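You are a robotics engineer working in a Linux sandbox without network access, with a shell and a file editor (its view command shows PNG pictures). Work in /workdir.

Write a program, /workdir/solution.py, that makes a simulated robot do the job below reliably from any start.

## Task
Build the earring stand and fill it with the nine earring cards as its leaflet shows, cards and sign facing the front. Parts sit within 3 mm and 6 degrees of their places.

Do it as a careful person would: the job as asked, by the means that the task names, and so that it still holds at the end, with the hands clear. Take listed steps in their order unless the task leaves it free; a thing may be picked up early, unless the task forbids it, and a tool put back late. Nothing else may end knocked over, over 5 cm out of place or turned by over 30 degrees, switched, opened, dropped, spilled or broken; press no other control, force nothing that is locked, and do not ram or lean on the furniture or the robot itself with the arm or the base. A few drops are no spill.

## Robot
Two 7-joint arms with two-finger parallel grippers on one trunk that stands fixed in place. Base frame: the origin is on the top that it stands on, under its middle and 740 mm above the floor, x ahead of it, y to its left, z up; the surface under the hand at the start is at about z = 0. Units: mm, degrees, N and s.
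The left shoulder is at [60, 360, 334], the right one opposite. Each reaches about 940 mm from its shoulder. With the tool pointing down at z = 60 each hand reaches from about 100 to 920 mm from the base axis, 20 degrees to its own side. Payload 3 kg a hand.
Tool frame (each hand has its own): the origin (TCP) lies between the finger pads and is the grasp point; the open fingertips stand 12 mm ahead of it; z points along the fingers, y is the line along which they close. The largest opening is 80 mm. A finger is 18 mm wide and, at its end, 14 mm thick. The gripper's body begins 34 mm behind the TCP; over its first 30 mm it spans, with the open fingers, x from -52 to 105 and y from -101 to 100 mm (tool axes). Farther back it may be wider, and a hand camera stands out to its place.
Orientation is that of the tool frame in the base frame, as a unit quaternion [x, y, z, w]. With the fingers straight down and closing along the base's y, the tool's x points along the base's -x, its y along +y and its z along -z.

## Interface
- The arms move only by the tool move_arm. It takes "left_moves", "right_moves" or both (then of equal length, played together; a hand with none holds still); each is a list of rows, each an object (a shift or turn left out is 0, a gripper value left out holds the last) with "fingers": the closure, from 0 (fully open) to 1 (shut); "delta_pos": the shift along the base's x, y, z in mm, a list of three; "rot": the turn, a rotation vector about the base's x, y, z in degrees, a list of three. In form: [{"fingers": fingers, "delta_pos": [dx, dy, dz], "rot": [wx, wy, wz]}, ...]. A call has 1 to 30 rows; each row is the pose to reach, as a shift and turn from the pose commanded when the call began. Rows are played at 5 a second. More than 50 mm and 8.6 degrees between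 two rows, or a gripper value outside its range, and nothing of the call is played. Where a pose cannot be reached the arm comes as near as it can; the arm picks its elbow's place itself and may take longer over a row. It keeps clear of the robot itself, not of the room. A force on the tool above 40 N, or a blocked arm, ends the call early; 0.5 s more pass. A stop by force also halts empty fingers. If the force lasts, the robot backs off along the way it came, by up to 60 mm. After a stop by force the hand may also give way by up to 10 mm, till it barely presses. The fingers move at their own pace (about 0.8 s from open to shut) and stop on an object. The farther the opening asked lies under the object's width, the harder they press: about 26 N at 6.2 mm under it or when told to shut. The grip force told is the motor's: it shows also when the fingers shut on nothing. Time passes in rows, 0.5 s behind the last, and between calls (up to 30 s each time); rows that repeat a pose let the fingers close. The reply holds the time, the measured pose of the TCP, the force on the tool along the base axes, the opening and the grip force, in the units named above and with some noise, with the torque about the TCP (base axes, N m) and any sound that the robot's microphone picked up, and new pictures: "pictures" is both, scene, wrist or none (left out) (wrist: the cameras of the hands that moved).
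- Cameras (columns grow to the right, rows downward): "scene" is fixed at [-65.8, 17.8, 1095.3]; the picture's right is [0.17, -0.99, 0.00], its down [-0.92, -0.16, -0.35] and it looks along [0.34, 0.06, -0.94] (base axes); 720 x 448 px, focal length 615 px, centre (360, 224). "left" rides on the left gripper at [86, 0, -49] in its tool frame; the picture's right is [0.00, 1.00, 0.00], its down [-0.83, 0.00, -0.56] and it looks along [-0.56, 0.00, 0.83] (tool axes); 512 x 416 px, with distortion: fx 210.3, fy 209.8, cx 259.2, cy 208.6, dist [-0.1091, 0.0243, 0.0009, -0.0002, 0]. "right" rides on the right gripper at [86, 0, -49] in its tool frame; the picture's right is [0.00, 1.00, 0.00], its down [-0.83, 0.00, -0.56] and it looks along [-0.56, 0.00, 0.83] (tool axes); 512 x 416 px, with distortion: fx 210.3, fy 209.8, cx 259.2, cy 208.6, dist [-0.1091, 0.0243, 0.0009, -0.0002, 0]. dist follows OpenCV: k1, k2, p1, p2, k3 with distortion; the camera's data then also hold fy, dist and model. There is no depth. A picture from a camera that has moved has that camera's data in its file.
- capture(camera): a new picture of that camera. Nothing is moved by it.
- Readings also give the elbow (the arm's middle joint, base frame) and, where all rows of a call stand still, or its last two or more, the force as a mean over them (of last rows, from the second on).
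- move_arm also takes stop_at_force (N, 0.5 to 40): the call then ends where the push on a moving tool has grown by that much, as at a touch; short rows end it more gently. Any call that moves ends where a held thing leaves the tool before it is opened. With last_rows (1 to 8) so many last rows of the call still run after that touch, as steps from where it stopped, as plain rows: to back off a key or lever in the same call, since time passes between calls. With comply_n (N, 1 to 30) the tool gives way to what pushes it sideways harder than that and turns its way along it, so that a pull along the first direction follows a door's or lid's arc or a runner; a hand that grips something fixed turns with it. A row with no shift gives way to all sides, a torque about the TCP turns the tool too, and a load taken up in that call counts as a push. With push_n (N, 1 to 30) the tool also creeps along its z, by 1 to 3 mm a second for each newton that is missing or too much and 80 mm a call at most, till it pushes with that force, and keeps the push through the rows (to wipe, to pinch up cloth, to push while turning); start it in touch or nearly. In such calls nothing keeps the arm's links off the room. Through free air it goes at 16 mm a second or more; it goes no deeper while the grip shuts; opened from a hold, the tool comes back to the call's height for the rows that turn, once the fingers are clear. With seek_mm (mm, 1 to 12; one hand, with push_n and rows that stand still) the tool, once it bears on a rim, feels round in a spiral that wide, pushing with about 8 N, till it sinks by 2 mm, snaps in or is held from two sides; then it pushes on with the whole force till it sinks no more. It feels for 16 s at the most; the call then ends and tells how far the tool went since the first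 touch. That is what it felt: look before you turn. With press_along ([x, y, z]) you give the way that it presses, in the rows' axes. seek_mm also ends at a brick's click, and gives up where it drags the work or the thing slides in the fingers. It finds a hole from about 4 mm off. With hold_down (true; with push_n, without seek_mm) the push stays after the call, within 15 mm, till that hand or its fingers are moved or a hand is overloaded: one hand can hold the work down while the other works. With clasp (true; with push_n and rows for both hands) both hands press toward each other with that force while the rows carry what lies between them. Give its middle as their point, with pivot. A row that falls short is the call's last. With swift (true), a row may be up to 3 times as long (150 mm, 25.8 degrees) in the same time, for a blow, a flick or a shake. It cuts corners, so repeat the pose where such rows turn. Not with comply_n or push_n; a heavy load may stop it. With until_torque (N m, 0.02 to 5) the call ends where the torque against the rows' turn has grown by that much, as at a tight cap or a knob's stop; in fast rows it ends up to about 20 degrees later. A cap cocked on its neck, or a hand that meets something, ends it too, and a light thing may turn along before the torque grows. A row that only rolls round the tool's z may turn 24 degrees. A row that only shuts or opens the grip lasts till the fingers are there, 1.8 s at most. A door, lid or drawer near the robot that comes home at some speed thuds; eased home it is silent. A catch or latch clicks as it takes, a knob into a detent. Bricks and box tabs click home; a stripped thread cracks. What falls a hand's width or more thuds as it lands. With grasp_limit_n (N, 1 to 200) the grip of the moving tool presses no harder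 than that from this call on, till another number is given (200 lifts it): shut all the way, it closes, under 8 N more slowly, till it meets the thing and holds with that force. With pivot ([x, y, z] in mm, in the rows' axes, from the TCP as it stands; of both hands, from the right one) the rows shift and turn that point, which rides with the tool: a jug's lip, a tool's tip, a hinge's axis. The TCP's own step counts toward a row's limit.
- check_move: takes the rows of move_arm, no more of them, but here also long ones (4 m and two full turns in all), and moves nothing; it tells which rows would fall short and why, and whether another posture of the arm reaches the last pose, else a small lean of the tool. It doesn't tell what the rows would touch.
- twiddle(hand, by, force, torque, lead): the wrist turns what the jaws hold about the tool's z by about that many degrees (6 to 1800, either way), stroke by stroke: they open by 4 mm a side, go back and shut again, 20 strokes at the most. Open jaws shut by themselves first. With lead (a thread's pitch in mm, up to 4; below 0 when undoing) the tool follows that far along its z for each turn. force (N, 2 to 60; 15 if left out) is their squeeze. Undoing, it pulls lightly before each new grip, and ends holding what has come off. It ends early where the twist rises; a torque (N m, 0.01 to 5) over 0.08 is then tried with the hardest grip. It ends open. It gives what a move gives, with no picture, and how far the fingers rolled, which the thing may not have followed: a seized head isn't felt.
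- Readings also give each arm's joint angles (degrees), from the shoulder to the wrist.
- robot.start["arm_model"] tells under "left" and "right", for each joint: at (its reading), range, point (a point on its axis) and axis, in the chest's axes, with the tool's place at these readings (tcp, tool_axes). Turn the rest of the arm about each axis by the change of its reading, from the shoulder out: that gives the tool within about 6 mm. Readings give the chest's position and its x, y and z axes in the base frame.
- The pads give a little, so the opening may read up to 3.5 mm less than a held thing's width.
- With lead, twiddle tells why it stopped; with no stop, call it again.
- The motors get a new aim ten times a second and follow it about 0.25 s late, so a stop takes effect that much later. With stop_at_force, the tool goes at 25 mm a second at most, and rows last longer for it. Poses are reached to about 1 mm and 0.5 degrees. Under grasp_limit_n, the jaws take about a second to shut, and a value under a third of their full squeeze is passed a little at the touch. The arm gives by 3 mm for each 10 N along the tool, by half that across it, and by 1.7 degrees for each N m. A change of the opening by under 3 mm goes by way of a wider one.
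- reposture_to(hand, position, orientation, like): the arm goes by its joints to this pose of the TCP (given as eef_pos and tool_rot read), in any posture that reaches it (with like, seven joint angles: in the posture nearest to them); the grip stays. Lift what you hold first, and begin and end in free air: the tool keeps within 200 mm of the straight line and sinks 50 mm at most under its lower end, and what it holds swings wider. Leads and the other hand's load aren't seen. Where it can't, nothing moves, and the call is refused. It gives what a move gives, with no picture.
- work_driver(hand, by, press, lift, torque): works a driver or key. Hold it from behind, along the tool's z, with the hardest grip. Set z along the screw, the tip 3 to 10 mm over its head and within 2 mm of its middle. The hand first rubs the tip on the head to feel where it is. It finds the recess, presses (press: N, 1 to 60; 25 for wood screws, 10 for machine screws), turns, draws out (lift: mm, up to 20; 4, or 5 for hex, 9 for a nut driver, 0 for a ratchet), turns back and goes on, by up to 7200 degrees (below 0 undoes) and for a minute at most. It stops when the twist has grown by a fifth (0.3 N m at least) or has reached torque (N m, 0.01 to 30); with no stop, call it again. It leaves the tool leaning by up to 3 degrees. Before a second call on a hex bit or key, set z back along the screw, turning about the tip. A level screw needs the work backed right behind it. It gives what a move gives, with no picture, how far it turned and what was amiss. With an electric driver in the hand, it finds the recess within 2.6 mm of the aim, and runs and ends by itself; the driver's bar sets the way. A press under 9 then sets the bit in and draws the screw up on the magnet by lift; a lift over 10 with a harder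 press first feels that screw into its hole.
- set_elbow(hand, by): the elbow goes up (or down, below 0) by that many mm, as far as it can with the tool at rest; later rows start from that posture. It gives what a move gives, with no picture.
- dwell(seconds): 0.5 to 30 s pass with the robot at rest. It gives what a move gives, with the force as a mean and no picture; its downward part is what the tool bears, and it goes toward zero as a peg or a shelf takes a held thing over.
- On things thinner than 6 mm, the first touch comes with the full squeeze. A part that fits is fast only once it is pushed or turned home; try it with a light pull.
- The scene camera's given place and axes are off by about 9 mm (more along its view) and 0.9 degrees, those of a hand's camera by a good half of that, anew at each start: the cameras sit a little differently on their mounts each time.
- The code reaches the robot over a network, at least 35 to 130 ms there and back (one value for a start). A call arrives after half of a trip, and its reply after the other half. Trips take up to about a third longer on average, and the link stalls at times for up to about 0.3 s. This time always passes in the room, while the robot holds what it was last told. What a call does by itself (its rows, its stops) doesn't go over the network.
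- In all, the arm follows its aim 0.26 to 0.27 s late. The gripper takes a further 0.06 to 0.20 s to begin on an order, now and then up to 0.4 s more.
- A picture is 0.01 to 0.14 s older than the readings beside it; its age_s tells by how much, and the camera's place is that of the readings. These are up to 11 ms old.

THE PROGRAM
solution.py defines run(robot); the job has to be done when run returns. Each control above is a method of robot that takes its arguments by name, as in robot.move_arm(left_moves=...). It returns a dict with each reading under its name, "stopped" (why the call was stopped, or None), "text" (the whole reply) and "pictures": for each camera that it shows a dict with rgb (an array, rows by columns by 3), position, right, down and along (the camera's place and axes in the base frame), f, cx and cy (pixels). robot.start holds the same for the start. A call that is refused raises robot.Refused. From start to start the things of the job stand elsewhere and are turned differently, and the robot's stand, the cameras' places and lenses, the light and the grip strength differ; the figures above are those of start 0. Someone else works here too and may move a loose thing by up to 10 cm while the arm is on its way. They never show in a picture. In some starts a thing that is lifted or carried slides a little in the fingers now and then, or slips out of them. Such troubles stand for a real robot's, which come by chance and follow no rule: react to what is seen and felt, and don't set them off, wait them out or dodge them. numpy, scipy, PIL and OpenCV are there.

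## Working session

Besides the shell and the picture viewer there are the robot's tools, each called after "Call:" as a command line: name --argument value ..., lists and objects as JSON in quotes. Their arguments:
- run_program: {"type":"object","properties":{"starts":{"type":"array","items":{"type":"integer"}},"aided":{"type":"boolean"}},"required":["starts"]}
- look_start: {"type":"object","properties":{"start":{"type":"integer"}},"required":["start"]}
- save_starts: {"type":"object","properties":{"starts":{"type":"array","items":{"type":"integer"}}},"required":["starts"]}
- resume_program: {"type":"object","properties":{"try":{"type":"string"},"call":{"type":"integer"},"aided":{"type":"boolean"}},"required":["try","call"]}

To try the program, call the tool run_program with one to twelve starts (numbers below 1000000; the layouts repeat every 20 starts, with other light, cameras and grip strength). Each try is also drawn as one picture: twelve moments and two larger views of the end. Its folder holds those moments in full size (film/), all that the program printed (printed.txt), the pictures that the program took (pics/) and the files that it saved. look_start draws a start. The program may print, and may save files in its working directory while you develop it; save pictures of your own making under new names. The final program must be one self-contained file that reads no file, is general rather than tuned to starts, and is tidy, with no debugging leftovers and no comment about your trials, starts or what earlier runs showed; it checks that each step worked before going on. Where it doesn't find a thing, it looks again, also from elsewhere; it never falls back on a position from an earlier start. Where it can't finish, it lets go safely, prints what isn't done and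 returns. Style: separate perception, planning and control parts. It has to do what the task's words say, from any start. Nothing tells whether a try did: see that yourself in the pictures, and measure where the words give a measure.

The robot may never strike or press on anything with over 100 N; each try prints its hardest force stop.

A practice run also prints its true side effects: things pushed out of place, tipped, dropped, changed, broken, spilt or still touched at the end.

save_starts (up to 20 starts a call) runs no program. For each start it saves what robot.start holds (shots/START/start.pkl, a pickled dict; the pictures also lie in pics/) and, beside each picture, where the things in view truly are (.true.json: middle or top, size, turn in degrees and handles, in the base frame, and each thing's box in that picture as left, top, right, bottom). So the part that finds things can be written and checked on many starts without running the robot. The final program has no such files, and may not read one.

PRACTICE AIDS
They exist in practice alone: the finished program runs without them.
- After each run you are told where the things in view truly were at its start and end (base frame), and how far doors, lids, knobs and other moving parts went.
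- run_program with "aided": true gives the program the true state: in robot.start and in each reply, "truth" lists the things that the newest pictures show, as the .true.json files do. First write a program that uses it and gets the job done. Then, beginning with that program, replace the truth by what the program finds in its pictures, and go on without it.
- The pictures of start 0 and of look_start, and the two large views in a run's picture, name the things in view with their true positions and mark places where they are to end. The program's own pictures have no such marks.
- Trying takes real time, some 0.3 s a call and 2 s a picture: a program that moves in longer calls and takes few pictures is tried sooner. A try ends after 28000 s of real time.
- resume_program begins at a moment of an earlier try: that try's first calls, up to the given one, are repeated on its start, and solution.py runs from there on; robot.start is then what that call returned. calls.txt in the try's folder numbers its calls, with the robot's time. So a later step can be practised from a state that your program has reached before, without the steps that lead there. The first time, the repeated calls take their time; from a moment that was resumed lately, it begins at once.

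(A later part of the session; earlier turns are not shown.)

```bash
cd /workdir; cat dev/src/20_views.py dev/src/21_fit.py
```

```text
# ======================================================================================================
# Perception
# ======================================================================================================

GIVEN_MOUNT = shift(86, 0, -49.3) @ turn(z=90) @ turn(x=-34.23)

# A tone is a colour told against the table's, in logarithms: lightness, warmth and greenness.
# Each material has a spread, and a tone in the light and one in the shade.
TO_TONE = np.array([[1 / 3, 1 / 3, 1 / 3], [1, 0, -1], [-0.5, 1, -0.5]], np.float32)
MATERIALS = {
    "table": ((0.22, 0.06, 0.03), (-0.05, 0.01, 0.0), (-0.45, 0.03, 0.0)),
    "walnut": ((0.30, 0.11, 0.03), (-0.80, 0.64, -0.035), (-1.40, 0.47, -0.04)),
    "birch": ((0.30, 0.12, 0.03), (-0.15, 0.64, 0.04), (-0.75, 0.53, 0.025)),
    "grey": ((0.30, 0.07, 0.035), (-0.85, 0.20, -0.015), (-1.40, 0.17, -0.02)),
    "black": ((0.30, 0.10, 0.045), (-1.35, 0.23, -0.01), (-1.85, 0.25, -0.01)),
    "kraft": ((0.30, 0.14, 0.035), (-0.50, 0.68, 0.03), (-1.15, 0.66, 0.02)),
    "white": ((0.30, 0.08, 0.03), (0.10, 0.29, 0.0), (-0.55, 0.30, 0.0)),
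}


def likeness(tones, material):
    """Near 1 where a tone may be that material's, near 0 where not."""
    spread, *means = np.float32(MATERIALS[material])
    lit, shaded = ((tones - mean) / spread for mean in means)
    return 1 / (1 + (np.minimum(dot(lit, lit), dot(shaded, shaded)) / 2.5) ** 3)


@dataclass(eq=False)
class View:
    """A picture of a hand camera. All views of one camera share its mount, which is refined in place;
    `slack` takes up what is left of this view's pose error, and `cover` is the robot as it stood."""
    picture: dict
    tool: np.ndarray
    mount: np.ndarray
    cover: Solids
    slack: np.ndarray = field(default_factory=shift)

    def __post_init__(self):
        logs = np.log(self.picture["rgb"][::4, ::4].reshape(-1, 3) + np.float32(10))
        blueness = logs[:, 2] - logs[:, 0]
        self.table_colour = np.median(logs[blueness > np.percentile(blueness, 97) - 0.07], axis=0)

    @property
    def pose(self):
        return self.tool @ self.mount @ self.slack

    def pixels(self, points):
        """Where the points show; far outside the picture if they lie outside the lens's field."""
        lens = self.picture
        local = carry(inverse(self.pose).astype(points.dtype), points)
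        depth = np.maximum(local[..., 2], 1e-3)
        x, y = np.clip(local[..., 0] / depth, -3, 3), np.clip(local[..., 1] / depth, -3, 3)
        k1, k2, p1, p2, k3 = map(float, lens["dist"])
        r = x * x + y * y
        gain = 1 + r * (k1 + r * (k2 + r * k3))
        u = (x * gain + 2 * p1 * x * y + p2 * (r + 2 * x * x)) * lens["f"] + lens["cx"] - 0.5
        v = (y * gain + 2 * p2 * x * y + p1 * (r + 2 * y * y)) * lens["fy"] + lens["cy"] - 0.5
        return np.stack([np.where(r < 4, u, -999), v], -1)

    def frames(self, pixels, border=6):
        rows, columns = self.picture["rgb"].shape[:2]
        return np.all((pixels > border) & (pixels < (columns - 1 - border, rows - 1 - border)), axis=-1)

    def shows(self, points, cover):
        """Which points lie in the picture and are hidden neither by the robot nor by the cover."""
        shown = self.frames(self.pixels(points))
        shown[shown] = ~Solids.join([self.cover.grown(2.5), cover]).hide(self.pose[:3, 3], points[shown])
        return shown

    def colours(self, pixels, method=cv2.INTER_LINEAR):
        if not pixels.size:
            return np.zeros(pixels.shape[:-1] + (3,), np.float32)
        grid = pixels.reshape(len(pixels), -1, 2).astype(np.float32)
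        colours = cv2.remap(self.picture["rgb"].astype(np.float32), grid, None, method, borderMode=cv2.BORDER_REPLICATE)
        return np.maximum(colours, 0).reshape(pixels.shape[:-1] + (3,))

    def tones_of(self, colours):
        return (np.log(colours + 10) - self.table_colour) @ TO_TONE.T

    def tones(self, points):
        return self.tones_of(self.colours(self.pixels(points)))
class Outline:
    """The points of a thing's edges that a view shows. On a rim the thing ends; `out` points away from it."""

    def __init__(self, thing, view, things):
        edges, eye = thing.shape.edges, carry(inverse(thing.pose), view.pose[:3, 3])
        rays = unit(eye - edges.point)
        facing = dot(edges.normals, rays[:, None])
        breadths = np.abs(facing) * edges.widths
        rim = (facing.max(1) > 0) & (facing.min(1) <= 0)
        crease = ((facing.min(1) > 0) & (dot(edges.normals[:, 0], edges.normals[:, 1]) < 0.5)
                  & (breadths.min(1) * view.picture["f"] > 3 * length(eye - edges.point)))
        keep = np.flatnonzero(rim | crease)
        keep = keep[~thing.shape.core.hide(eye, edges.point[keep] + 0.05 * edges.normals[keep].sum(1))]
        cover = solids_of(other for other in things if other is not thing).grown(1.5)
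        keep = keep[view.shows(carry(thing.pose, edges.point[keep]), cover)]
        out = unit(np.cross(edges.along[keep], rays[keep]))
        out *= np.where(dot(out, edges.normals[keep].sum(1)) < 0, -1, 1)[:, None]
        self.thing, self.view = thing, view
        self.rim, self.breadth = rim[keep], breadths[keep].sum(1)
        self.local = edges.point[keep], edges.along[keep], out
        self.update()

    def update(self):
        """Follows a small change of the thing's or the view's pose."""
        point, along, out = self.local
        rotation = self.thing.pose[:3, :3]
        self.point, self.out = carry(self.thing.pose, point), out @ rotation.T
        self.pixel, ahead, outside = self.view.pixels(self.point + 0.1 * np.array([0 * out, along @ rotation.T, self.out]))
        self.tangent = unit(ahead - self.pixel)
        across = outside - self.pixel
        across -= self.tangent * dot(across, self.tangent)[:, None]
        self.normal, self.scale = unit(across), np.maximum(length(across) / 0.1, 0.05)

    def measure(self, reach):
        """Looks up to `reach` pixels to both sides for the picture's edge: its place and how much it counts."""
        steps = np.arange(-reach - 1.5, reach + 1.6, 0.5)
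        lines = self.pixel[:, None] + self.normal[:, None] * steps[:, None]
        strips = lines[:, None] + np.array([-1.0, 0, 1])[:, None, None] * self.tangent[:, None, None]
        profile = self.view.colours(strips, cv2.INTER_CUBIC).mean(1)
        slope = length((profile[:, 3:] - profile[:, :-3]) @ TO_TONE.T * (1.7, 1.5, 1.5))
        steps = steps[2:-3] + 0.25
        before, here, after = slope[:, :-2], slope[:, 1:-1], slope[:, 2:]
        peaks = np.sqrt(here) * (here >= before) * (here > after) * np.exp(-0.5 * (steps / reach) ** 2)
        own = likeness(self.view.tones_of(profile[self.rim]), self.thing.shape.material)
        peaks[self.rim] *= 1 + 0.7 * (own[:, :-5] - own[:, 5:])
        best = np.arange(len(peaks)), peaks.argmax(1)
        bend = np.maximum(2 * here[best] - before[best] - after[best], 1e-3)
        offset = steps[best[1]] + np.clip(0.25 * (after[best] - before[best]) / bend, -0.25, 0.25)
        self.found = self.pixel + self.normal * offset[:, None]
        self.worth = (peaks[best] > 0) * np.clip((here[best] - 4) / 12, 0, 1)

    def misses(self):
        return dot(self.found - self.pixel, self.normal)

    def slopes(self, frame):
        """How many pixels each point goes outward for a mm or a degree of motion in the frame."""
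        push = self.out * self.scale[:, None]
        return np.c_[push @ frame[:3, :3], np.radians(np.cross(self.point - frame[:3, 3], push) @ frame[:3, :3])]


class Freedom:
    """Things that may shift and turn together, in the axes of a frame and by about the given spread."""

    def __init__(self, things, frame, spread):
        self.things, self.frame, self.spread = things, frame, np.maximum(spread, 1e-3)
        self.origins = [inverse(frame) @ thing.pose for thing in things]
        self.six = np.zeros(6)
        self.covariance = np.diag(self.spread ** 2)

    def set(self, six):
        self.six = six
        for thing, origin in zip(self.things, self.origins):
            thing.pose = self.frame @ motion(six) @ origin

    def doubt(self):
        """The standard deviation of the worst known corner."""
        arms = np.concatenate([carry(origin, t.shape.corners) for t, origin in zip(self.things, self.origins)])
        slopes = [np.c_[np.eye(3), np.radians(np.cross(np.eye(3), arm).T)] for arm in arms]
        return np.sqrt(max(np.trace(slope @ self.covariance @ slope.T) for slope in slopes))


def search(freedom, views, things, random, trials=450):
    """Moves the free things to where their rims part their own colour from another one, trying many poses."""
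    best = freedom.six[None]
    for narrowing, pixels in ((1.2, 12.0), (0.5, 8.0), (0.25, 5.0), (0.12, 3.5), (0.06, 2.5)):
        noise = random.normal(0, freedom.spread, (trials, 6))
        single = np.eye(6)[random.choice(6, trials // 3, p=freedom.spread / freedom.spread.sum())]
        noise *= np.r_[np.zeros((len(best), 6)), 1.2 * single, np.full((trials, 6), narrowing)][:trials]
        sixes = np.resize(best, (trials, 6)) + noise
        turns = freedom.frame[:3, :3] @ Rotation.from_rotvec(sixes[:, 3:], degrees=True).as_matrix()
        shifts = carry(freedom.frame, sixes[:, :3])
        to_frame = inverse(freedom.frame @ motion(freedom.six))
        outlines = [Outline(thing, view, things) for thing in freedom.things for view in views]
        stride = sum(line.rim.sum() for line in outlines) // 160 + 1
        scores = [np.zeros((trials, 1))]
        for line in outlines:
            rim = np.flatnonzero(line.rim)[::stride]
            far = random.uniform(1.2, pixels, len(rim)) / line.scale[rim]
            offsets = np.array([-np.minimum(far, line.breadth[rim] / 2), far])
            probes = carry(to_frame, line.point[rim] + offsets[..., None] * line.out[rim]).reshape(-1, 3)
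            tones = line.view.tones((probes @ turns.transpose(0, 2, 1) + shifts[:, None]).astype(np.float32))
            inside, outside = np.split(tones, 2, axis=1)
            contrast = np.minimum(length((inside - outside) * np.float32((2.0, 3.5, 6.0))), 1)
            scores.append((0.15 + 0.85 * likeness(inside, line.thing.shape.material)) * (0.25 + 0.75 * contrast))
        score = np.concatenate(scores, axis=1).mean(1) - 0.002 * np.sum((sixes / freedom.spread) ** 2, axis=1)
        best = sixes[np.argsort(-score)[:6]]
        freedom.set(best[0])


VIEW_SPREAD = np.array([0.4, 0.4, 0.4, 0.08, 0.08, 0.08])
MOUNT_SPREAD = np.array([6.0, 6.0, 6.0, 0.5, 0.5, 0.5])


def refine(freedoms, views, things, anchors=(), reaches=(3.0, 2.0, 1.5), mounts=()):
    """Fits the free things, the views' slack and the given mounts to the edges in the pictures.
    The anchors stay where they are and so tie the views down."""
    owners = {thing: k for k, freedom in enumerate(freedoms) for thing in freedom.things}
    spreads = np.concatenate([f.spread for f in freedoms] + [VIEW_SPREAD] * len(views) + [MOUNT_SPREAD] * len(mounts))
    for reach in reaches:
        outlines = [Outline(thing, view, things) for thing in (*owners, *anchors) for view in views]
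        outlines = [line for line in outlines if len(line.point)]
        for line in outlines:
            line.measure(reach)
        for tolerance in (reach / 2, reach / 3, reach / 4):
            state = np.concatenate([f.six for f in freedoms] + [six_of(view.slack) for view in views]
                                   + [six_of(inverse(GIVEN_MOUNT) @ mount) for mount in mounts])
            matrix, vector = np.diag(spreads ** -2), -state / spreads ** 2
            for line in outlines:
                line.update()
                camera = -line.slopes(line.view.pose)
                blocks = {len(freedoms) + views.index(line.view): camera}
                blocks.update({len(freedoms) + len(views) + k: camera
                               for k, mount in enumerate(mounts) if mount is line.view.mount})
                if line.thing in owners:
                    freedom = freedoms[owners[line.thing]]
                    blocks[owners[line.thing]] = line.slopes(freedom.frame @ shift(*freedom.six[:3]))
                columns = (6 * np.array(list(blocks))[:, None] + np.arange(6)).ravel()
                slopes, misses = np.hstack(list(blocks.values())), line.misses()
                weighted = slopes.T * line.worth / (1 + (misses / tolerance) ** 2)
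                matrix[np.ix_(columns, columns)] += weighted @ slopes
                vector[columns] += weighted @ misses
            covariance = np.linalg.inv(matrix)
            steps = iter((covariance @ vector).reshape(-1, 6))
            for k, freedom in enumerate(freedoms):
                freedom.set(freedom.six + next(steps))
                freedom.covariance = covariance[6 * k:6 * k + 6, 6 * k:6 * k + 6]
            for view in views:
                view.slack = view.slack @ motion(next(steps))
            for mount in mounts:
                mount[:] = mount @ motion(next(steps))


def agreement(subjects, views, things):
    """From 0 to 1: how well the pictures bear out the subjects' edges and colours."""
    edges, colours = [np.zeros(5)], [np.zeros(2)]
    for thing, view in itertools.product(subjects, views):
        line = Outline(thing, view, things)
        line.measure(2.0)
        inside = line.point - line.out * np.minimum(2.5 / line.scale, line.breadth / 2)[:, None]
        own = np.minimum(0.4 + 2 * likeness(view.tones(inside), thing.shape.material), 1)
        edges.append((own * np.minimum(2 * line.worth, 1) * (np.abs(line.misses()) < 1.5))[line.rim])
        inner = carry(thing.pose, thing.shape.inner)
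        inner = inner[view.shows(inner, solids_of(other for other in things if other is not thing))]
        colours.append(likeness(view.tones(inner), thing.shape.material))
    return min(np.concatenate(edges).mean(), 1.3 * np.concatenate(colours).mean())


def marked_share(thing, views, things, yaw):
    """How much of the field on its front (yaw 0) or back (yaw 180) has another colour, or None if it isn't seen."""
    pose = thing.pose @ turn(z=yaw)
    points, cover = carry(pose, thing.shape.marks), solids_of(other for other in things if other is not thing)
    foreign = total = 0.0
    for view in views:
        ray = view.pose[:3, 3] - thing.middle
        weight = max(-dot(unit(ray), pose[:3, 0]) - 0.2, 0) * 200 / length(ray)
        own = likeness(view.tones(points[view.shows(points, cover)]), thing.shape.material)
        foreign, total = foreign + weight * np.sum(own < 0.15), total + weight * len(own)
    return foreign / total if total > 4 else None


FOUND = 0.55


def locate(freedom, views, things, anchors=(), widenings=(1, 1, 1)):
    """Finds the free things near where they are thought to be, and returns the agreement. Each attempt searches
    in the spread times a widening, or not at all if that is 0. Things that aren't found stay where they were."""
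    spread, slacks, results = freedom.spread, [view.slack for view in views], []
    for attempt, widening in enumerate(widenings):
        freedom.spread = spread * max(widening, 1)
        if widening:
            search(freedom, views, things, np.random.default_rng(attempt))
        refine([freedom], views, things, anchors)
        agreed = agreement(freedom.things, views, things)
        results.append((agreed - 0.02 * np.log2(1 + widening), agreed, freedom.six, freedom.covariance,
                        [view.slack for view in views]))
        freedom.set(np.zeros(6))
        for view, slack in zip(views, slacks):
            view.slack = slack
        if agreed > 0.82:
            break
    _, agreed, six, freedom.covariance, slacks = max(results, key=lambda result: result[0])
    freedom.spread = spread
    if agreed > FOUND:
        freedom.set(six)
        for view, slack in zip(views, slacks):
            view.slack = slack
    return agreed
```

```bash
cd /workdir; cat dev/src/22_find.py dev/src/50_survey.py
```

```text
def on_table(shift_by, turn_by):
    """The spread of a thing that stays flat on the table."""
    return np.array([shift_by, shift_by, 0, 0, 0, turn_by], float)


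def best_views(views, points, count=3):
    """Those views that show the points largest."""
    sizes = [view.shows(points, Solids.boxes([])).mean() / length(view.pose[:3, 3] - points.mean(0)) for view in views]
    return [views[k] for k in np.argsort(sizes)[::-1][:count] if sizes[k] > 0]


def mean_under(layer, mask):
    """For each cell the layer's mean under the mask, laid with its middle on that cell."""
    return cv2.filter2D(layer, -1, np.float32(mask / mask.sum()), borderType=cv2.BORDER_CONSTANT)


CLUTTER_HEIGHT = 38.0


class Chart:
    """A stretch of the table as seen from straight above, put together from several views."""
    CELL = 3.0

    def __init__(self, views, low=(60, -1000), high=(820, 1000)):
        self.views = views
        self.grid = np.stack(np.meshgrid(*map(np.arange, low, high, [self.CELL] * 2), [0.0], indexing="ij"), -1)[:, :, 0]

    def layer(self, materials, height, cover=Solids.boxes([]), unseen=0.0):
        """For each cell at that height: how much it looks like one of the materials."""
        points = (self.grid + height * UP).astype(np.float32)
        coarse = points[2::4, 2::4]
        total, weights = 1e-6 * unseen, 1e-6
        for view in self.views:
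            rays = view.pose[:3, 3] - coarse
            shown = view.shows(coarse.reshape(-1, 3), cover).reshape(coarse.shape[:2])
            weight = cv2.resize(shown * unit(rays)[..., 2] ** 4 * 300 / length(rays), points.shape[1::-1])
            tones = view.tones(points)
            total = total + weight * np.max([likeness(tones, material) for material in materials], axis=0)
            weights = weights + weight
        return (total / weights).astype(np.float32)

    def peaks(self, score, yaws, reach, spacing, least):
        """Yields the frames at which a pattern fits, the best first. score(cells) rates the pattern at each cell,
        given the places of the cells round it in the pattern's axes."""
        count = int(reach / self.CELL)
        cells = np.moveaxis(np.mgrid[-count:count + 1, -count:count + 1], 0, -1) * self.CELL
        scores, best = np.zeros((2, *self.grid.shape[:2]))
        for yaw in yaws:
            rating = score(cells @ turn(z=yaw)[:2, :2])
            best[rating > scores] = yaw
            scores = np.maximum(scores, rating)
        while scores.max() > least:
            cell = np.unravel_index(scores.argmax(), scores.shape)
            frame = shift(*self.grid[cell]) @ turn(z=best[cell])
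            yield frame
            scores[(np.abs(carry(inverse(frame), self.grid))[..., :2] < spacing).all(-1)] = 0

    def spots(self, shape, attitude=None, floor=0.0):
        """Yields the poses at which the shape may lie in that attitude, the likeliest first."""
        centred = (shift() if attitude is None else attitude) @ shift(*-shape.middle)
        half = np.abs(carry(centred, shape.corners)).max(0)
        layer = self.layer([shape.material] + ["black"] * (shape is RACK), floor + half[2])
        gap = 3 + 0.5 * half[2]

        def score(cells):
            outside = (np.abs(cells) - half[:2]).max(-1)
            return mean_under(layer, outside < 1) - mean_under(layer, (outside > gap) & (outside < gap + 12))

        for frame in self.peaks(score, range(-90, 90, 4), length(half[:2]) + gap + 15, half[:2] + 12, 0.15):
            yield frame @ shift(z=floor + half[2]) @ centred

    def leaflets(self):
        """White boards that lean back from a straight foot on the table."""
        white, table = self.layer(["white"], 0), self.layer(["table"], 0)
        half, limit = LEAFLET.high[1] - 12, self.far_edge() - 90

        def score(cells):
            along = np.abs(cells[..., 1]) < half
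            board, before = along & (np.abs(cells[..., 0] - 20) < 20), along & (np.abs(cells[..., 0] + 12) < 12)
            return (mean_under(white, board) * (1 - mean_under(table, board)) * (1 - mean_under(white, before))
                    * (mean_under(table, before) > 0.45) * (self.grid[..., 0] < limit))

        return [Thing("leaflet", LEAFLET, frame @ turn(y=LEAFLET_LEAN))
                for frame in self.peaks(score, range(-24, 25, 2), half + 20, (200, 2 * half), 0.4)]

    def clutter(self, things):
        """Low boxes over the small things on the table that are none of the known ones."""
        table = self.layer(["table"], CLUTTER_HEIGHT / 2, solids_of(things).grown(14), unseen=1.0)
        _, _, blobs, _ = cv2.connectedComponentsWithStats(cv2.medianBlur(np.uint8(table < 0.3), 3))
        corners = [(self.grid[i, j], self.grid[i + rows - 1, j + columns - 1])
                   for j, i, columns, rows, area in blobs[1:] if area > 12 and max(rows, columns) < 60]
        return Solids.boxes([(a[0] - 4, b[0] + 4, a[1] - 4, b[1] + 4, 0, CLUTTER_HEIGHT) for a, b in corners])

    def far_edge(self):
        """How far ahead the table reaches."""
        table = cv2.medianBlur(np.uint8(self.layer(["table"], 0) > 0.4), 7)
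        return np.percentile((table * self.grid[..., 0]).max(0)[table.any(0)], 92)


def base_at(pose):
    return [Thing("base", BASE, pose)]


def holder_at(pose):
    block = Thing("parts block", HOLDER, pose)
    return ([block] + [Thing("cheek", CHEEK, pose @ shift(-24, 22 * side, 6), block) for side in SIDES]
            + [Thing("post", POST, pose @ shift(76, 22 * side, 6), block) for side in SIDES])


def rack_at(pose, views):
    """The card block and its cards, each of the kind that its colour tells."""
    group = [Thing("card block", RACK, pose)]
    for row, column in itertools.product((-1, 0, 1), repeat=2):
        slot = pose @ shift(45 * row, CARD_PITCH * column, 5)
        group.append(Thing("card", CARDS["hoop"], slot @ CARD_AT_REST, group[0]))
    for card in group[1:]:
        points = carry(card.pose, card.shape.inner)
        cover = solids_of(other for other in group if other is not card)
        votes = dict.fromkeys(CARDS, 0.0)
        for view in views:
            tones = view.tones(points[view.shows(points, cover)])
            facing = abs(dot(unit(view.pose[:3, 3] - card.middle), card.pose[:3, 0]))
            for kind, shape in CARDS.items():
                votes[kind] += facing ** 2 * likeness(tones, shape.material).sum()
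        kind = max(votes, key=votes.get)
        card.name, card.shape = f"{kind} card", CARDS[kind]
    return group


def overlaps(thing, things):
    others = solids_of(other for other in things if other is not thing)
    return thing.shape.solids.at(thing.pose).gaps(others, 1).min() < -4


def find(build, spots, views, things, yaws=(0,), most=6):
    """Builds a group of things at each spot in turn. Returns the first that the pictures bear out, or []."""
    for spot in itertools.islice(spots, most):
        results = []
        for yaw in yaws:
            frame = shift(*spot[:2, 3]) @ turn(z=heading(spot))
            group = build(spun(spot, yaw))
            near = best_views(views, carry(group[0].pose, group[0].shape.inner))
            if near:
                results.append((locate(Freedom(group, frame, on_table(8, 5)), near, things + group, widenings=(1, 1)), group))
        agreed, group = max(results, key=lambda result: result[0], default=(0, []))
        if agreed > FOUND and not overlaps(group[0], things):
            return group
    return []


def calibrate(base, views, mounts):
    """Finds how the cameras sit on the hands, and where the base is, from views of the base."""
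    agreeing = []
    for view in best_views(views, carry(base.pose, BASE.inner), len(views)):
        seen = replace(base)
        freedom = Freedom([seen], seen.pose, (9, 9, 7, 0.4, 0.4, 1.5))
        if locate(freedom, [view], []) > 0.6 and freedom.doubt() < 6:
            view.slack = view.slack @ inverse(view.pose) @ base.pose @ inverse(seen.pose) @ view.pose
            agreeing.append(view)
        else:
            view.slack = shift()
    refine([Freedom([base], base.pose, on_table(20, 5))], agreeing, [], mounts=mounts)
    return [view for view in agreeing if agreement([base], [view], []) > 0.55]
# ======================================================================================================
# The job
# ======================================================================================================

# Until the table has been seen, the arms keep out of where the tallest parts and the leaflets could be.
UNSEEN = Solids.boxes([(190, 900, -1000, 1000, 0, 225), (550, 900, -1000, 1000, 0, 285)])
KIT = {BASE: 1, HOLDER: 1, RACK: 1, RAIL: 3, SIGN: 1}


class Survey:
    """Finds the kit and the leaflets, and how the cameras sit on the hands."""

    def __init__(self, driver):
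        self.driver, self.scene, self.views = driver, driver.scene, []
        self.mounts = [arm.mount for arm in self.scene.arms.values()]

    def take(self, sights_of):
        """Each arm in turn takes the pictures that sights_of(arm) wishes for."""
        views = []
        for arm in sorted(self.scene.arms.values(), key=lambda arm: -length(arm.joints - arm.parked)):
            self.driver.park(self.scene.partner(arm))
            views += [self.driver.look_at(arm, sight) for sight in sights_of(arm)]
        views = [view for view in views if view]
        self.views += views
        return views

    def overview(self, x, ys):
        self.take(lambda arm: [Sight((x, y * arm.side, 0), 0, 90, 440, swing=10, roll_cost=2) for y in ys])

    def circle(self, base, wishes):
        def sights(arm):
            ahead = base.middle - arm.chain.shoulder
            azimuth = np.degrees(np.arctan2(ahead[1], ahead[0]))
            return [Sight(carry(base.pose, BASE.corners[1::2] + 2 * UP), azimuth + swung, dip, distance, 20, roll, 4)
                    for swung, dip, distance, roll in wishes]
        return self.take(sights)

    def missing(self, shape):
        return KIT[shape] - sum(thing.shape is shape for thing in self.scene.things)

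    def find_all(self, shapes):
        """Finds the things of these shapes, looking from further places while one is missing."""
        builders = {BASE: base_at, HOLDER: holder_at, RACK: lambda pose: rack_at(pose, self.views),
                    RAIL: lambda pose: [Thing("rail", RAIL, pose)], SIGN: lambda pose: [Thing("sign", SIGN, pose)]}
        for x, ys in ((0, ()), (300, (700, 370, 40)), (520, (650, 330, 10))):
            if ys:
                self.overview(x, ys)
            chart = Chart(self.views)
            for shape in shapes:
                spots = chart.spots(shape)
                for _ in range(self.missing(shape)):
                    yaws = (0, 180) if shape in (BASE, HOLDER) else (0,)
                    self.scene.things += find(builders[shape], spots, self.views, self.scene.things, yaws)
            if not any(map(self.missing, shapes)):
                return
        raise Trouble("a part of the kit was not found")

    def from_above(self, point):
        """Yields pictures of the table round a point, each from another side."""
        arms = sorted(self.scene.arms.values(), key=lambda arm: (bool(arm.load), length(arm.chain.shoulder - point)))
        for (azimuth, dip, distance), arm in itertools.product(((0, 85, 350), (70, 60, 380), (-70, 60, 380)), arms):
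            self.driver.park(self.scene.partner(arm))
            view = self.driver.look_at(arm, Sight(point * (1, 1, 0), azimuth, dip, distance), subjects=self.scene.things)
            if view:
                yield view

    def find_moved(self, thing):
        """Finds the group of a thing that has been moved on the table."""
        group = self.scene.group(thing)
        carrier, others = group[0], [other for other in self.scene.things if other not in group]
        attitude = turn(z=-heading(carrier.pose)) @ shift(*-carrier.pose[:3, 3]) @ carrier.pose

        def build(pose):
            return [replace(member, pose=pose @ inverse(carrier.pose) @ member.pose) for member in group]

        views = []
        for view in self.from_above(carrier.middle):
            views.append(view)
            chart = Chart(views, carrier.middle[:2] - 280, carrier.middle[:2] + 280)
            spots = (min(spot, spun(spot, 180), key=lambda pose: apart(pose, carrier.pose)[1])
                     for spot in chart.spots(carrier.shape, attitude))
            found = find(build, spots, views, others)
            if found:
                for member, copy in zip(group, found):
                    member.pose = copy.pose
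                return
        raise Trouble(f"the {carrier.name} is not to be found")

    def run(self):
        scene = self.scene
        first = [self.driver.view_in(self.driver.robot.start, arm) for arm in scene.arms.values()]
        scene.fixtures = Solids.join([fixtures(Chart(first).far_edge() - 15), UNSEEN])
        self.overview(410, (560, 170))
        self.find_all([BASE])
        base = scene.things[0]
        self.circle(base, ((0, 80, 340, 90), (0, 75, 340, 270), (0, 65, 420, 0)))
        calibrate(base, self.views, self.mounts)
        chart = Chart(self.views)
        scene.things += chart.leaflets()
        self.find_all([HOLDER, RACK, RAIL, SIGN])
        scene.fixtures = Solids.join([fixtures(chart.far_edge() - 5), chart.clutter(scene.things)])
        self.circle(base, ((-40, 45, 200, 180), (0, 75, 170, 90), (40, 45, 200, 180)))
        calibrate(base, self.views, self.mounts)
```

```bash
cd /workdir; cat dev/src/30_kinematics.py dev/src/31_routes.py
```

```text
# ======================================================================================================
# Planning
# ======================================================================================================

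UPPER_ARM = np.array([82.5, 0.0, 316.0])
FOREARM = np.array([-82.5, 0.0, 384.0])
WRIST_OFFSET = 88.0
TOOL_LENGTH = 207.0


def spin(axis, degrees):
    """Rotation matrices about y (axis 1) or z (axis 2)."""
    cos, sin = np.cos(np.radians(degrees)), np.sin(np.radians(degrees))
    i, j = (axis + 1) % 3, (axis + 2) % 3
    matrices = np.zeros((len(degrees), 3, 3))
    matrices[:, axis, axis] = 1
    matrices[:, i, i], matrices[:, i, j], matrices[:, j, i], matrices[:, j, j] = cos, -sin, sin, cos
    return matrices


class Chain:
    """The kinematics of one arm, in terms of its joint readings."""

    def __init__(self, model, chest):
        self.shoulder = np.add(model["point"][0], chest)
        self.signs = np.array([np.sign(model["axis"][0][2]), 1.0] * 4)[:7]
        self.low, self.high = np.array(model["range"], float).T

    def frames(self, joints):
        q = np.reshape(joints, (-1, 7)) * self.signs
        first = spin(2, q[:, 0])
        upper = first @ spin(1, q[:, 1]) @ spin(2, q[:, 2])
        fore = upper @ spin(1, q[:, 3])
        last = fore @ spin(2, q[:, 4]) @ spin(1, q[:, 5])
        elbow = self.shoulder + upper @ UPPER_ARM
        wrist = elbow + fore @ FOREARM
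        tool = np.tile(np.eye(4), (len(q), 1, 1))
        tool[:, :3, :3] = last @ spin(2, q[:, 6])
        tool[:, :3, 3] = wrist + last @ (-WRIST_OFFSET, 0, TOOL_LENGTH)
        return first, upper, fore, last, elbow, wrist, tool

    def tools(self, joints):
        return self.frames(joints)[-1]

    def balls(self, joints):
        """Balls (x, y, z, radius) that fill the moving links, from the shoulder to the flange."""
        first, upper, fore, last, elbow, wrist, _ = self.frames(joints)
        balls = [(self.shoulder + first @ (0, y, 0), 68) for y in (-62, 62)]
        balls += [(self.shoulder + upper @ (0, 0, z), r) for z, r in ((80, 85), (160, 66), (240, 66))]
        balls += [(elbow + upper @ (0, y, 0), 63) for y in (-52, 52)]
        balls += [(wrist + fore @ (0, 0, -z), 64) for z in (300, 220)]
        balls += [(wrist + fore @ (0, 0, -z) + last @ (0, y, 0), 52) for z in (140, 70) for y in (-55, 55)]
        balls += [(wrist + last @ (0, y, 0), 55) for y in (-72, 0, 72)]
        balls += [(wrist + last @ (-WRIST_OFFSET, 0, z), r) for z, r in ((-35, 52), (20, 52), (65, 56))]
        return np.stack([np.c_[middle, np.full(len(middle), radius)] for middle, radius in balls], 1)

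    def foot(self):
        """Balls that fill the column under the shoulder."""
        x, y, _ = self.shoulder
        return np.array([(x - 15, y, 20, 95), (x, y, 110, 68), (x, y, 190, 68), (x, y, 260, 80)], float)

    def postures(self, tool):
        """All the postures that reach the pose, for a fine row of angles of the last joint."""
        q7 = np.arange(self.low[6], self.high[6], 2.0) * self.signs[6]
        last = tool[:3, :3] @ spin(2, -q7)
        reach = tool[:3, 3] - last @ (-WRIST_OFFSET, 0, TOOL_LENGTH) - self.shoulder
        a, b = np.linalg.norm(UPPER_ARM), np.linalg.norm(FOREARM)
        with np.errstate(invalid="ignore"):
            q4 = np.degrees(np.arccos((dot(reach, reach) - a * a - b * b) / (2 * a * b))
                            + np.arcsin(UPPER_ARM[0] / a) - np.arcsin(FOREARM[0] / b))
            in_fore = spin(1, -q4) @ UPPER_ARM + FOREARM
            in_last = np.einsum("nij,ni->nj", last, reach)
            swing = np.degrees(np.arccos(in_fore[:, 2] / np.hypot(in_last[:, 0], in_last[:, 2])))
        found = []
        for side in (1, -1):
            q6 = side * swing - np.degrees(np.arctan2(in_last[:, 0], in_last[:, 2]))
            rolled = np.einsum("nij,nj->ni", spin(1, q6), in_last) * np.sign(in_fore[:, :1])
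            q5 = -np.degrees(np.arctan2(rolled[:, 1], rolled[:, 0]))
            upper = last @ spin(1, -q6) @ spin(2, -q5) @ spin(1, -q4)
            for lean in (1, -1):
                q1 = np.degrees(np.arctan2(lean * upper[:, 1, 2], lean * upper[:, 0, 2]))
                q2 = lean * np.degrees(np.arccos(np.clip(upper[:, 2, 2], -1, 1)))
                q3 = np.degrees(np.arctan2(lean * upper[:, 2, 1], -lean * upper[:, 2, 0]))
                found.append(np.stack([q1, q2, q3, q4, q5, q6, q7], 1) * self.signs)
        found = np.concatenate(found)
        return found[np.all((found > self.low + 1) & (found < self.high - 1), axis=1)]

    def strain(self, joints):
        """How awkward postures are: near the joints' ends, stretched out, or with the elbow swung aside."""
        room = np.minimum(joints - self.low, self.high - joints)
        room[:, 3] = np.minimum(2 * (self.high[3] - joints[:, 3]), (joints[:, 3] - 35) / 2)
        return (4 * np.sum(np.maximum(1 - room / 20, 0) ** 2, axis=1)
                + (joints[:, 2] / 80) ** 2 + (joints[:, 4] / 90) ** 2 + ((joints[:, 6] + 45) / 300) ** 2)


@dataclass(eq=False)
class Arm:
    """What is known of one arm. `aim` is the commanded pose, `grip` the pose of the load in the tool frame,
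    and `booked` are the postures that it is about to take, which the other arm leaves room for."""
    hand: str
    chain: Chain
    mount: np.ndarray = field(default_factory=GIVEN_MOUNT.copy)
    tool: np.ndarray = None
    aim: np.ndarray = None
    joints: np.ndarray = None
    opening: float = WIDEST
    load: Thing = None
    grip: np.ndarray = None
    grasp: "Grasp" = None
    booked: tuple = ()

    @property
    def side(self):
        return np.sign(self.chain.shoulder[1])

    @property
    def parked(self):
        """A posture high up at the arm's own side, out of the other arm's way."""
        return np.array([40.0 * self.side * self.chain.signs[0], -40, 0, 122, 0, 98, -30])

    def gripper(self):
        """The hand and its load, in the tool frame."""
        load = [self.load.shape.solids.at(self.grip)] if self.load else []
        return Solids.join([hand_solids(self.opening)] + load)

    def solids(self, joints=None):
        tool = self.tool if joints is None else self.chain.tools(joints)
        links = self.chain.balls(self.joints if joints is None else joints)
        return Solids.join([Solids.balls(links), Solids.balls(self.chain.foot()), hand_solids(self.opening).at(tool)])


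@dataclass
class Scene:
    arms: dict
    fixtures: Solids = None
    things: list = field(default_factory=list)

    def partner(self, arm):
        return self.arms[OTHER[arm.hand]]

    def group(self, thing):
        """The thing's carrier with all that it carries."""
        carrier = thing.carrier or thing
        return [carrier] + [other for other in self.things if other.carrier is carrier]

    def obstacles(self, arm, without=(), partner_parked=False):
        things = [thing for thing in self.things if thing is not arm.load and thing not in without]
        partner = self.partner(arm)
        postures = [partner.parked] if partner_parked else [None, *partner.booked]
        return Solids.join([self.fixtures, solids_of(things), *map(partner.solids, postures)])
AMPLE = 30.0


def hand_room(gripper, tools, obstacles, enough=AMPLE):
    """The gap round the gripper at each of the poses."""
    return gripper.at(tools).gaps(obstacles, enough).reshape(len(tools), -1).min(1)


def link_room(chain, joints, gripper, obstacles):
    """For each posture the least gap of the arm's links to the obstacles, to each other and to the gripper."""
    balls, tools = chain.balls(joints), chain.tools(joints)
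    middles, radii = balls[..., :3], balls[..., 3]
    outer = obstacles.distances(middles.reshape(-1, 3)).min(1).reshape(radii.shape) - radii
    trunk = np.concatenate([np.tile(chain.foot(), (len(balls), 1, 1)), balls[:, :4]], axis=1)
    wrist = balls[:, -6:, None]
    folded = length(wrist[..., :3] - trunk[:, None, :, :3]) - wrist[..., 3] - trunk[:, None, :, 3]
    local = (trunk[..., :3] - tools[:, None, :3, 3]) @ tools[:, :3, :3]
    own = gripper.distances(local.reshape(-1, 3)).min(1).reshape(len(balls), -1) - trunk[..., 3]
    return np.min([outer.min(1), folded.min((1, 2)), own.min(1)], axis=0)


def nearest_posture(chain, tool, joints):
    postures = chain.postures(tool)
    return postures[length(postures - joints).argmin()] if len(postures) else None


def best_postures(arm, tools, gripper, obstacles):
    """The cost and the postures of the easiest way through a row of nearby poses, or None."""
    rows = [arm.chain.postures(tools[0])]
    for before, tool in zip(tools, tools[1:]):
        postures = arm.chain.postures(tool)
        if not len(postures) or not len(rows[0]):
            return None
        change = length(rows[-1][:, None] - postures)
        smooth = change.min(1) < 8 + np.dot(apart(before, tool), (0.5, 2.5))
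        rows = [row[smooth] for row in rows + [postures[change.argmin(1)]]]
    if not len(rows[0]):
        return None
    cost = np.max([arm.chain.strain(row) for row in rows], axis=0) + length(rows[-1] - arm.joints) / 400
    order = np.argsort(cost)[:36:3]
    room = np.min([link_room(arm.chain, row[order], gripper, obstacles) for row in rows], axis=0)
    cost = np.where(room > 4, cost[order] + 4 * np.maximum(1 - room / AMPLE, 0) ** 2, np.inf)
    return (cost.min(), [row[order[cost.argmin()]] for row in rows]) if np.isfinite(cost.min()) else None


def cheapest_first(rough_costs, work_out):
    """Yields (cost, result) in rising order. work_out(index) gives (extra cost, result) or None, and is put off."""
    ready = []
    for index in np.argsort(rough_costs)[:np.isfinite(rough_costs).sum()]:
        while ready and ready[0][0] <= rough_costs[index] + 0.5:
            yield heapq.heappop(ready)[::2]
        found = work_out(index)
        if found:
            heapq.heappush(ready, (rough_costs[index] + found[0], index, found[1]))
    yield from (entry[::2] for entry in sorted(ready))


class Router:
    """Finds a way for one arm, as a row of postures between which its joints turn evenly."""

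    def __init__(self, scene, arm):
        self.chain, self.start = arm.chain, arm.joints
        self.gripper, self.obstacles = arm.gripper(), scene.obstacles(arm)

    def room(self, joints):
        return np.c_[hand_room(self.gripper, self.chain.tools(joints), self.obstacles),
                     link_room(self.chain, joints, self.gripper, self.obstacles)]

    def is_clear(self, a, b):
        joints = np.linspace(a, b, int(np.abs(b - a).max() / 3) + 3)
        room = self.room(joints)
        gone = np.linspace(0, np.abs(b - a).max(), len(joints))[:, None]
        needed = np.minimum(room[0] + 0.4 * gone, room[-1] + 0.4 * gone[::-1]) - 4
        return np.all(room > np.clip(needed, np.minimum(np.minimum(room[0], room[-1]) - 1, 2), (22, 6)))

    def way_points(self, goal):
        """Ever more postures that a way may lead through: none, those above its ends, those anywhere near."""
        yield []
        lifted = [nearest_posture(self.chain, shift(*by) @ self.chain.tools(end)[0], end) for end in (self.start, goal)
                  for by in ((0, 0, 25), (0, 0, 55), (0, 0, 100), (0, 0, 170), (40, 0, 260))]
        yield [joints for joints in lifted if joints is not None and self.room(joints).min() > 3]
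        random = np.random.default_rng(0)
        for spread in (12, 25, 40):
            near = self.start + random.uniform(0, 1, (14, 1)) * (goal - self.start) + random.normal(0, spread, (14, 7))
            near = np.clip(near - (0, 0, 0, 20, 0, 0, 0), self.chain.low + 8, self.chain.high - 8)
            yield list(near[self.room(near).min(1) > 15])

    def route(self, goal):
        nodes, known = [self.start, goal], {}
        for more in self.way_points(goal):
            nodes += more
            queue, done = [(0.0, [0])], set()
            while queue:
                cost, path = heapq.heappop(queue)
                leg = tuple(path[-2:])
                if path[-1] in done:
                    continue
                if leg not in known:
                    known[leg] = len(leg) == 1 or self.is_clear(nodes[leg[0]], nodes[leg[1]])
                if not known[leg]:
                    continue
                if path[-1] == 1:
                    return [joints for a, b in zip(path, path[1:]) for joints in self.split(nodes[a], nodes[b])]
                done.add(path[-1])
                for k in set(range(len(nodes))) - done:
                    heapq.heappush(queue, (cost + 30 + length(nodes[k] - nodes[path[-1]]), path + [k]))
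        return None

    def split(self, a, b):
        """Cuts a leg into pieces on which the tool keeps near the straight line."""
        places = self.chain.tools(np.linspace(a, b, 9))[:, :3, 3]
        bow = length(places - np.linspace(places[0], places[-1], 9)).max()
        if bow < 150 and places[:, 2].min() > min(places[0, 2], places[-1, 2]) - 35:
            return [b]
        return self.split(a, (a + b) / 2) + self.split((a + b) / 2, b)


@dataclass
class Sight:
    """A wish for a picture: of which points, along which compass direction and dip, and from how far.
    `swing` tells how freely the direction may differ, `roll_cost` how firm the wish for the camera's roll is."""
    points: np.ndarray
    azimuth: float
    dip: float
    distance: float
    swing: float = 30.0
    roll: float = 180.0
    roll_cost: float = 0.3


def viewpoints(scene, arm, sight, subjects=()):
    """Yields (cost, posture) for pictures that come near the wish. The subjects don't count as hiding the points."""
    obstacles, gripper = scene.obstacles(arm), arm.gripper()
    cover = Solids.join([solids_of(thing for thing in scene.things if thing not in subjects), scene.partner(arm).solids()])
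    points = np.reshape(sight.points, (-1, 3))
    rolls = {sight.roll + off: sight.roll_cost * abs(off) / 90 for off in range(-135, 181, 45)}
    to_tool = np.array([turn(y=90) @ turn(z=roll - 90) @ turn(x=-15) @ inverse(arm.mount) for roll in rolls])
    tools, costs = [], []
    for swung, dipped, farther in itertools.product(np.arange(-2, 2.1, 0.5), (-12, 0, 12, 24), (1, 1.3, 1.7)):
        eye = (shift(*points.mean(0)) @ turn(z=sight.azimuth + swung * sight.swing) @ turn(y=sight.dip + dipped)
               @ shift(-sight.distance * farther))
        cost = swung ** 2 + (dipped / 15) ** 2 + 4 * (farther - 1) + 8 * cover.hide(eye[:3, 3], points).mean()
        tools += list(eye @ to_tool)
        costs += [cost + extra for extra in rolls.values()]

    def work_out(index):
        if hand_room(gripper, tools[index][None], obstacles)[0] > 18:
            found = best_postures(arm, [tools[index]], gripper, obstacles)
            return found and (found[0], found[1][0])
        return None

    return cheapest_first(np.array(costs), work_out)
```

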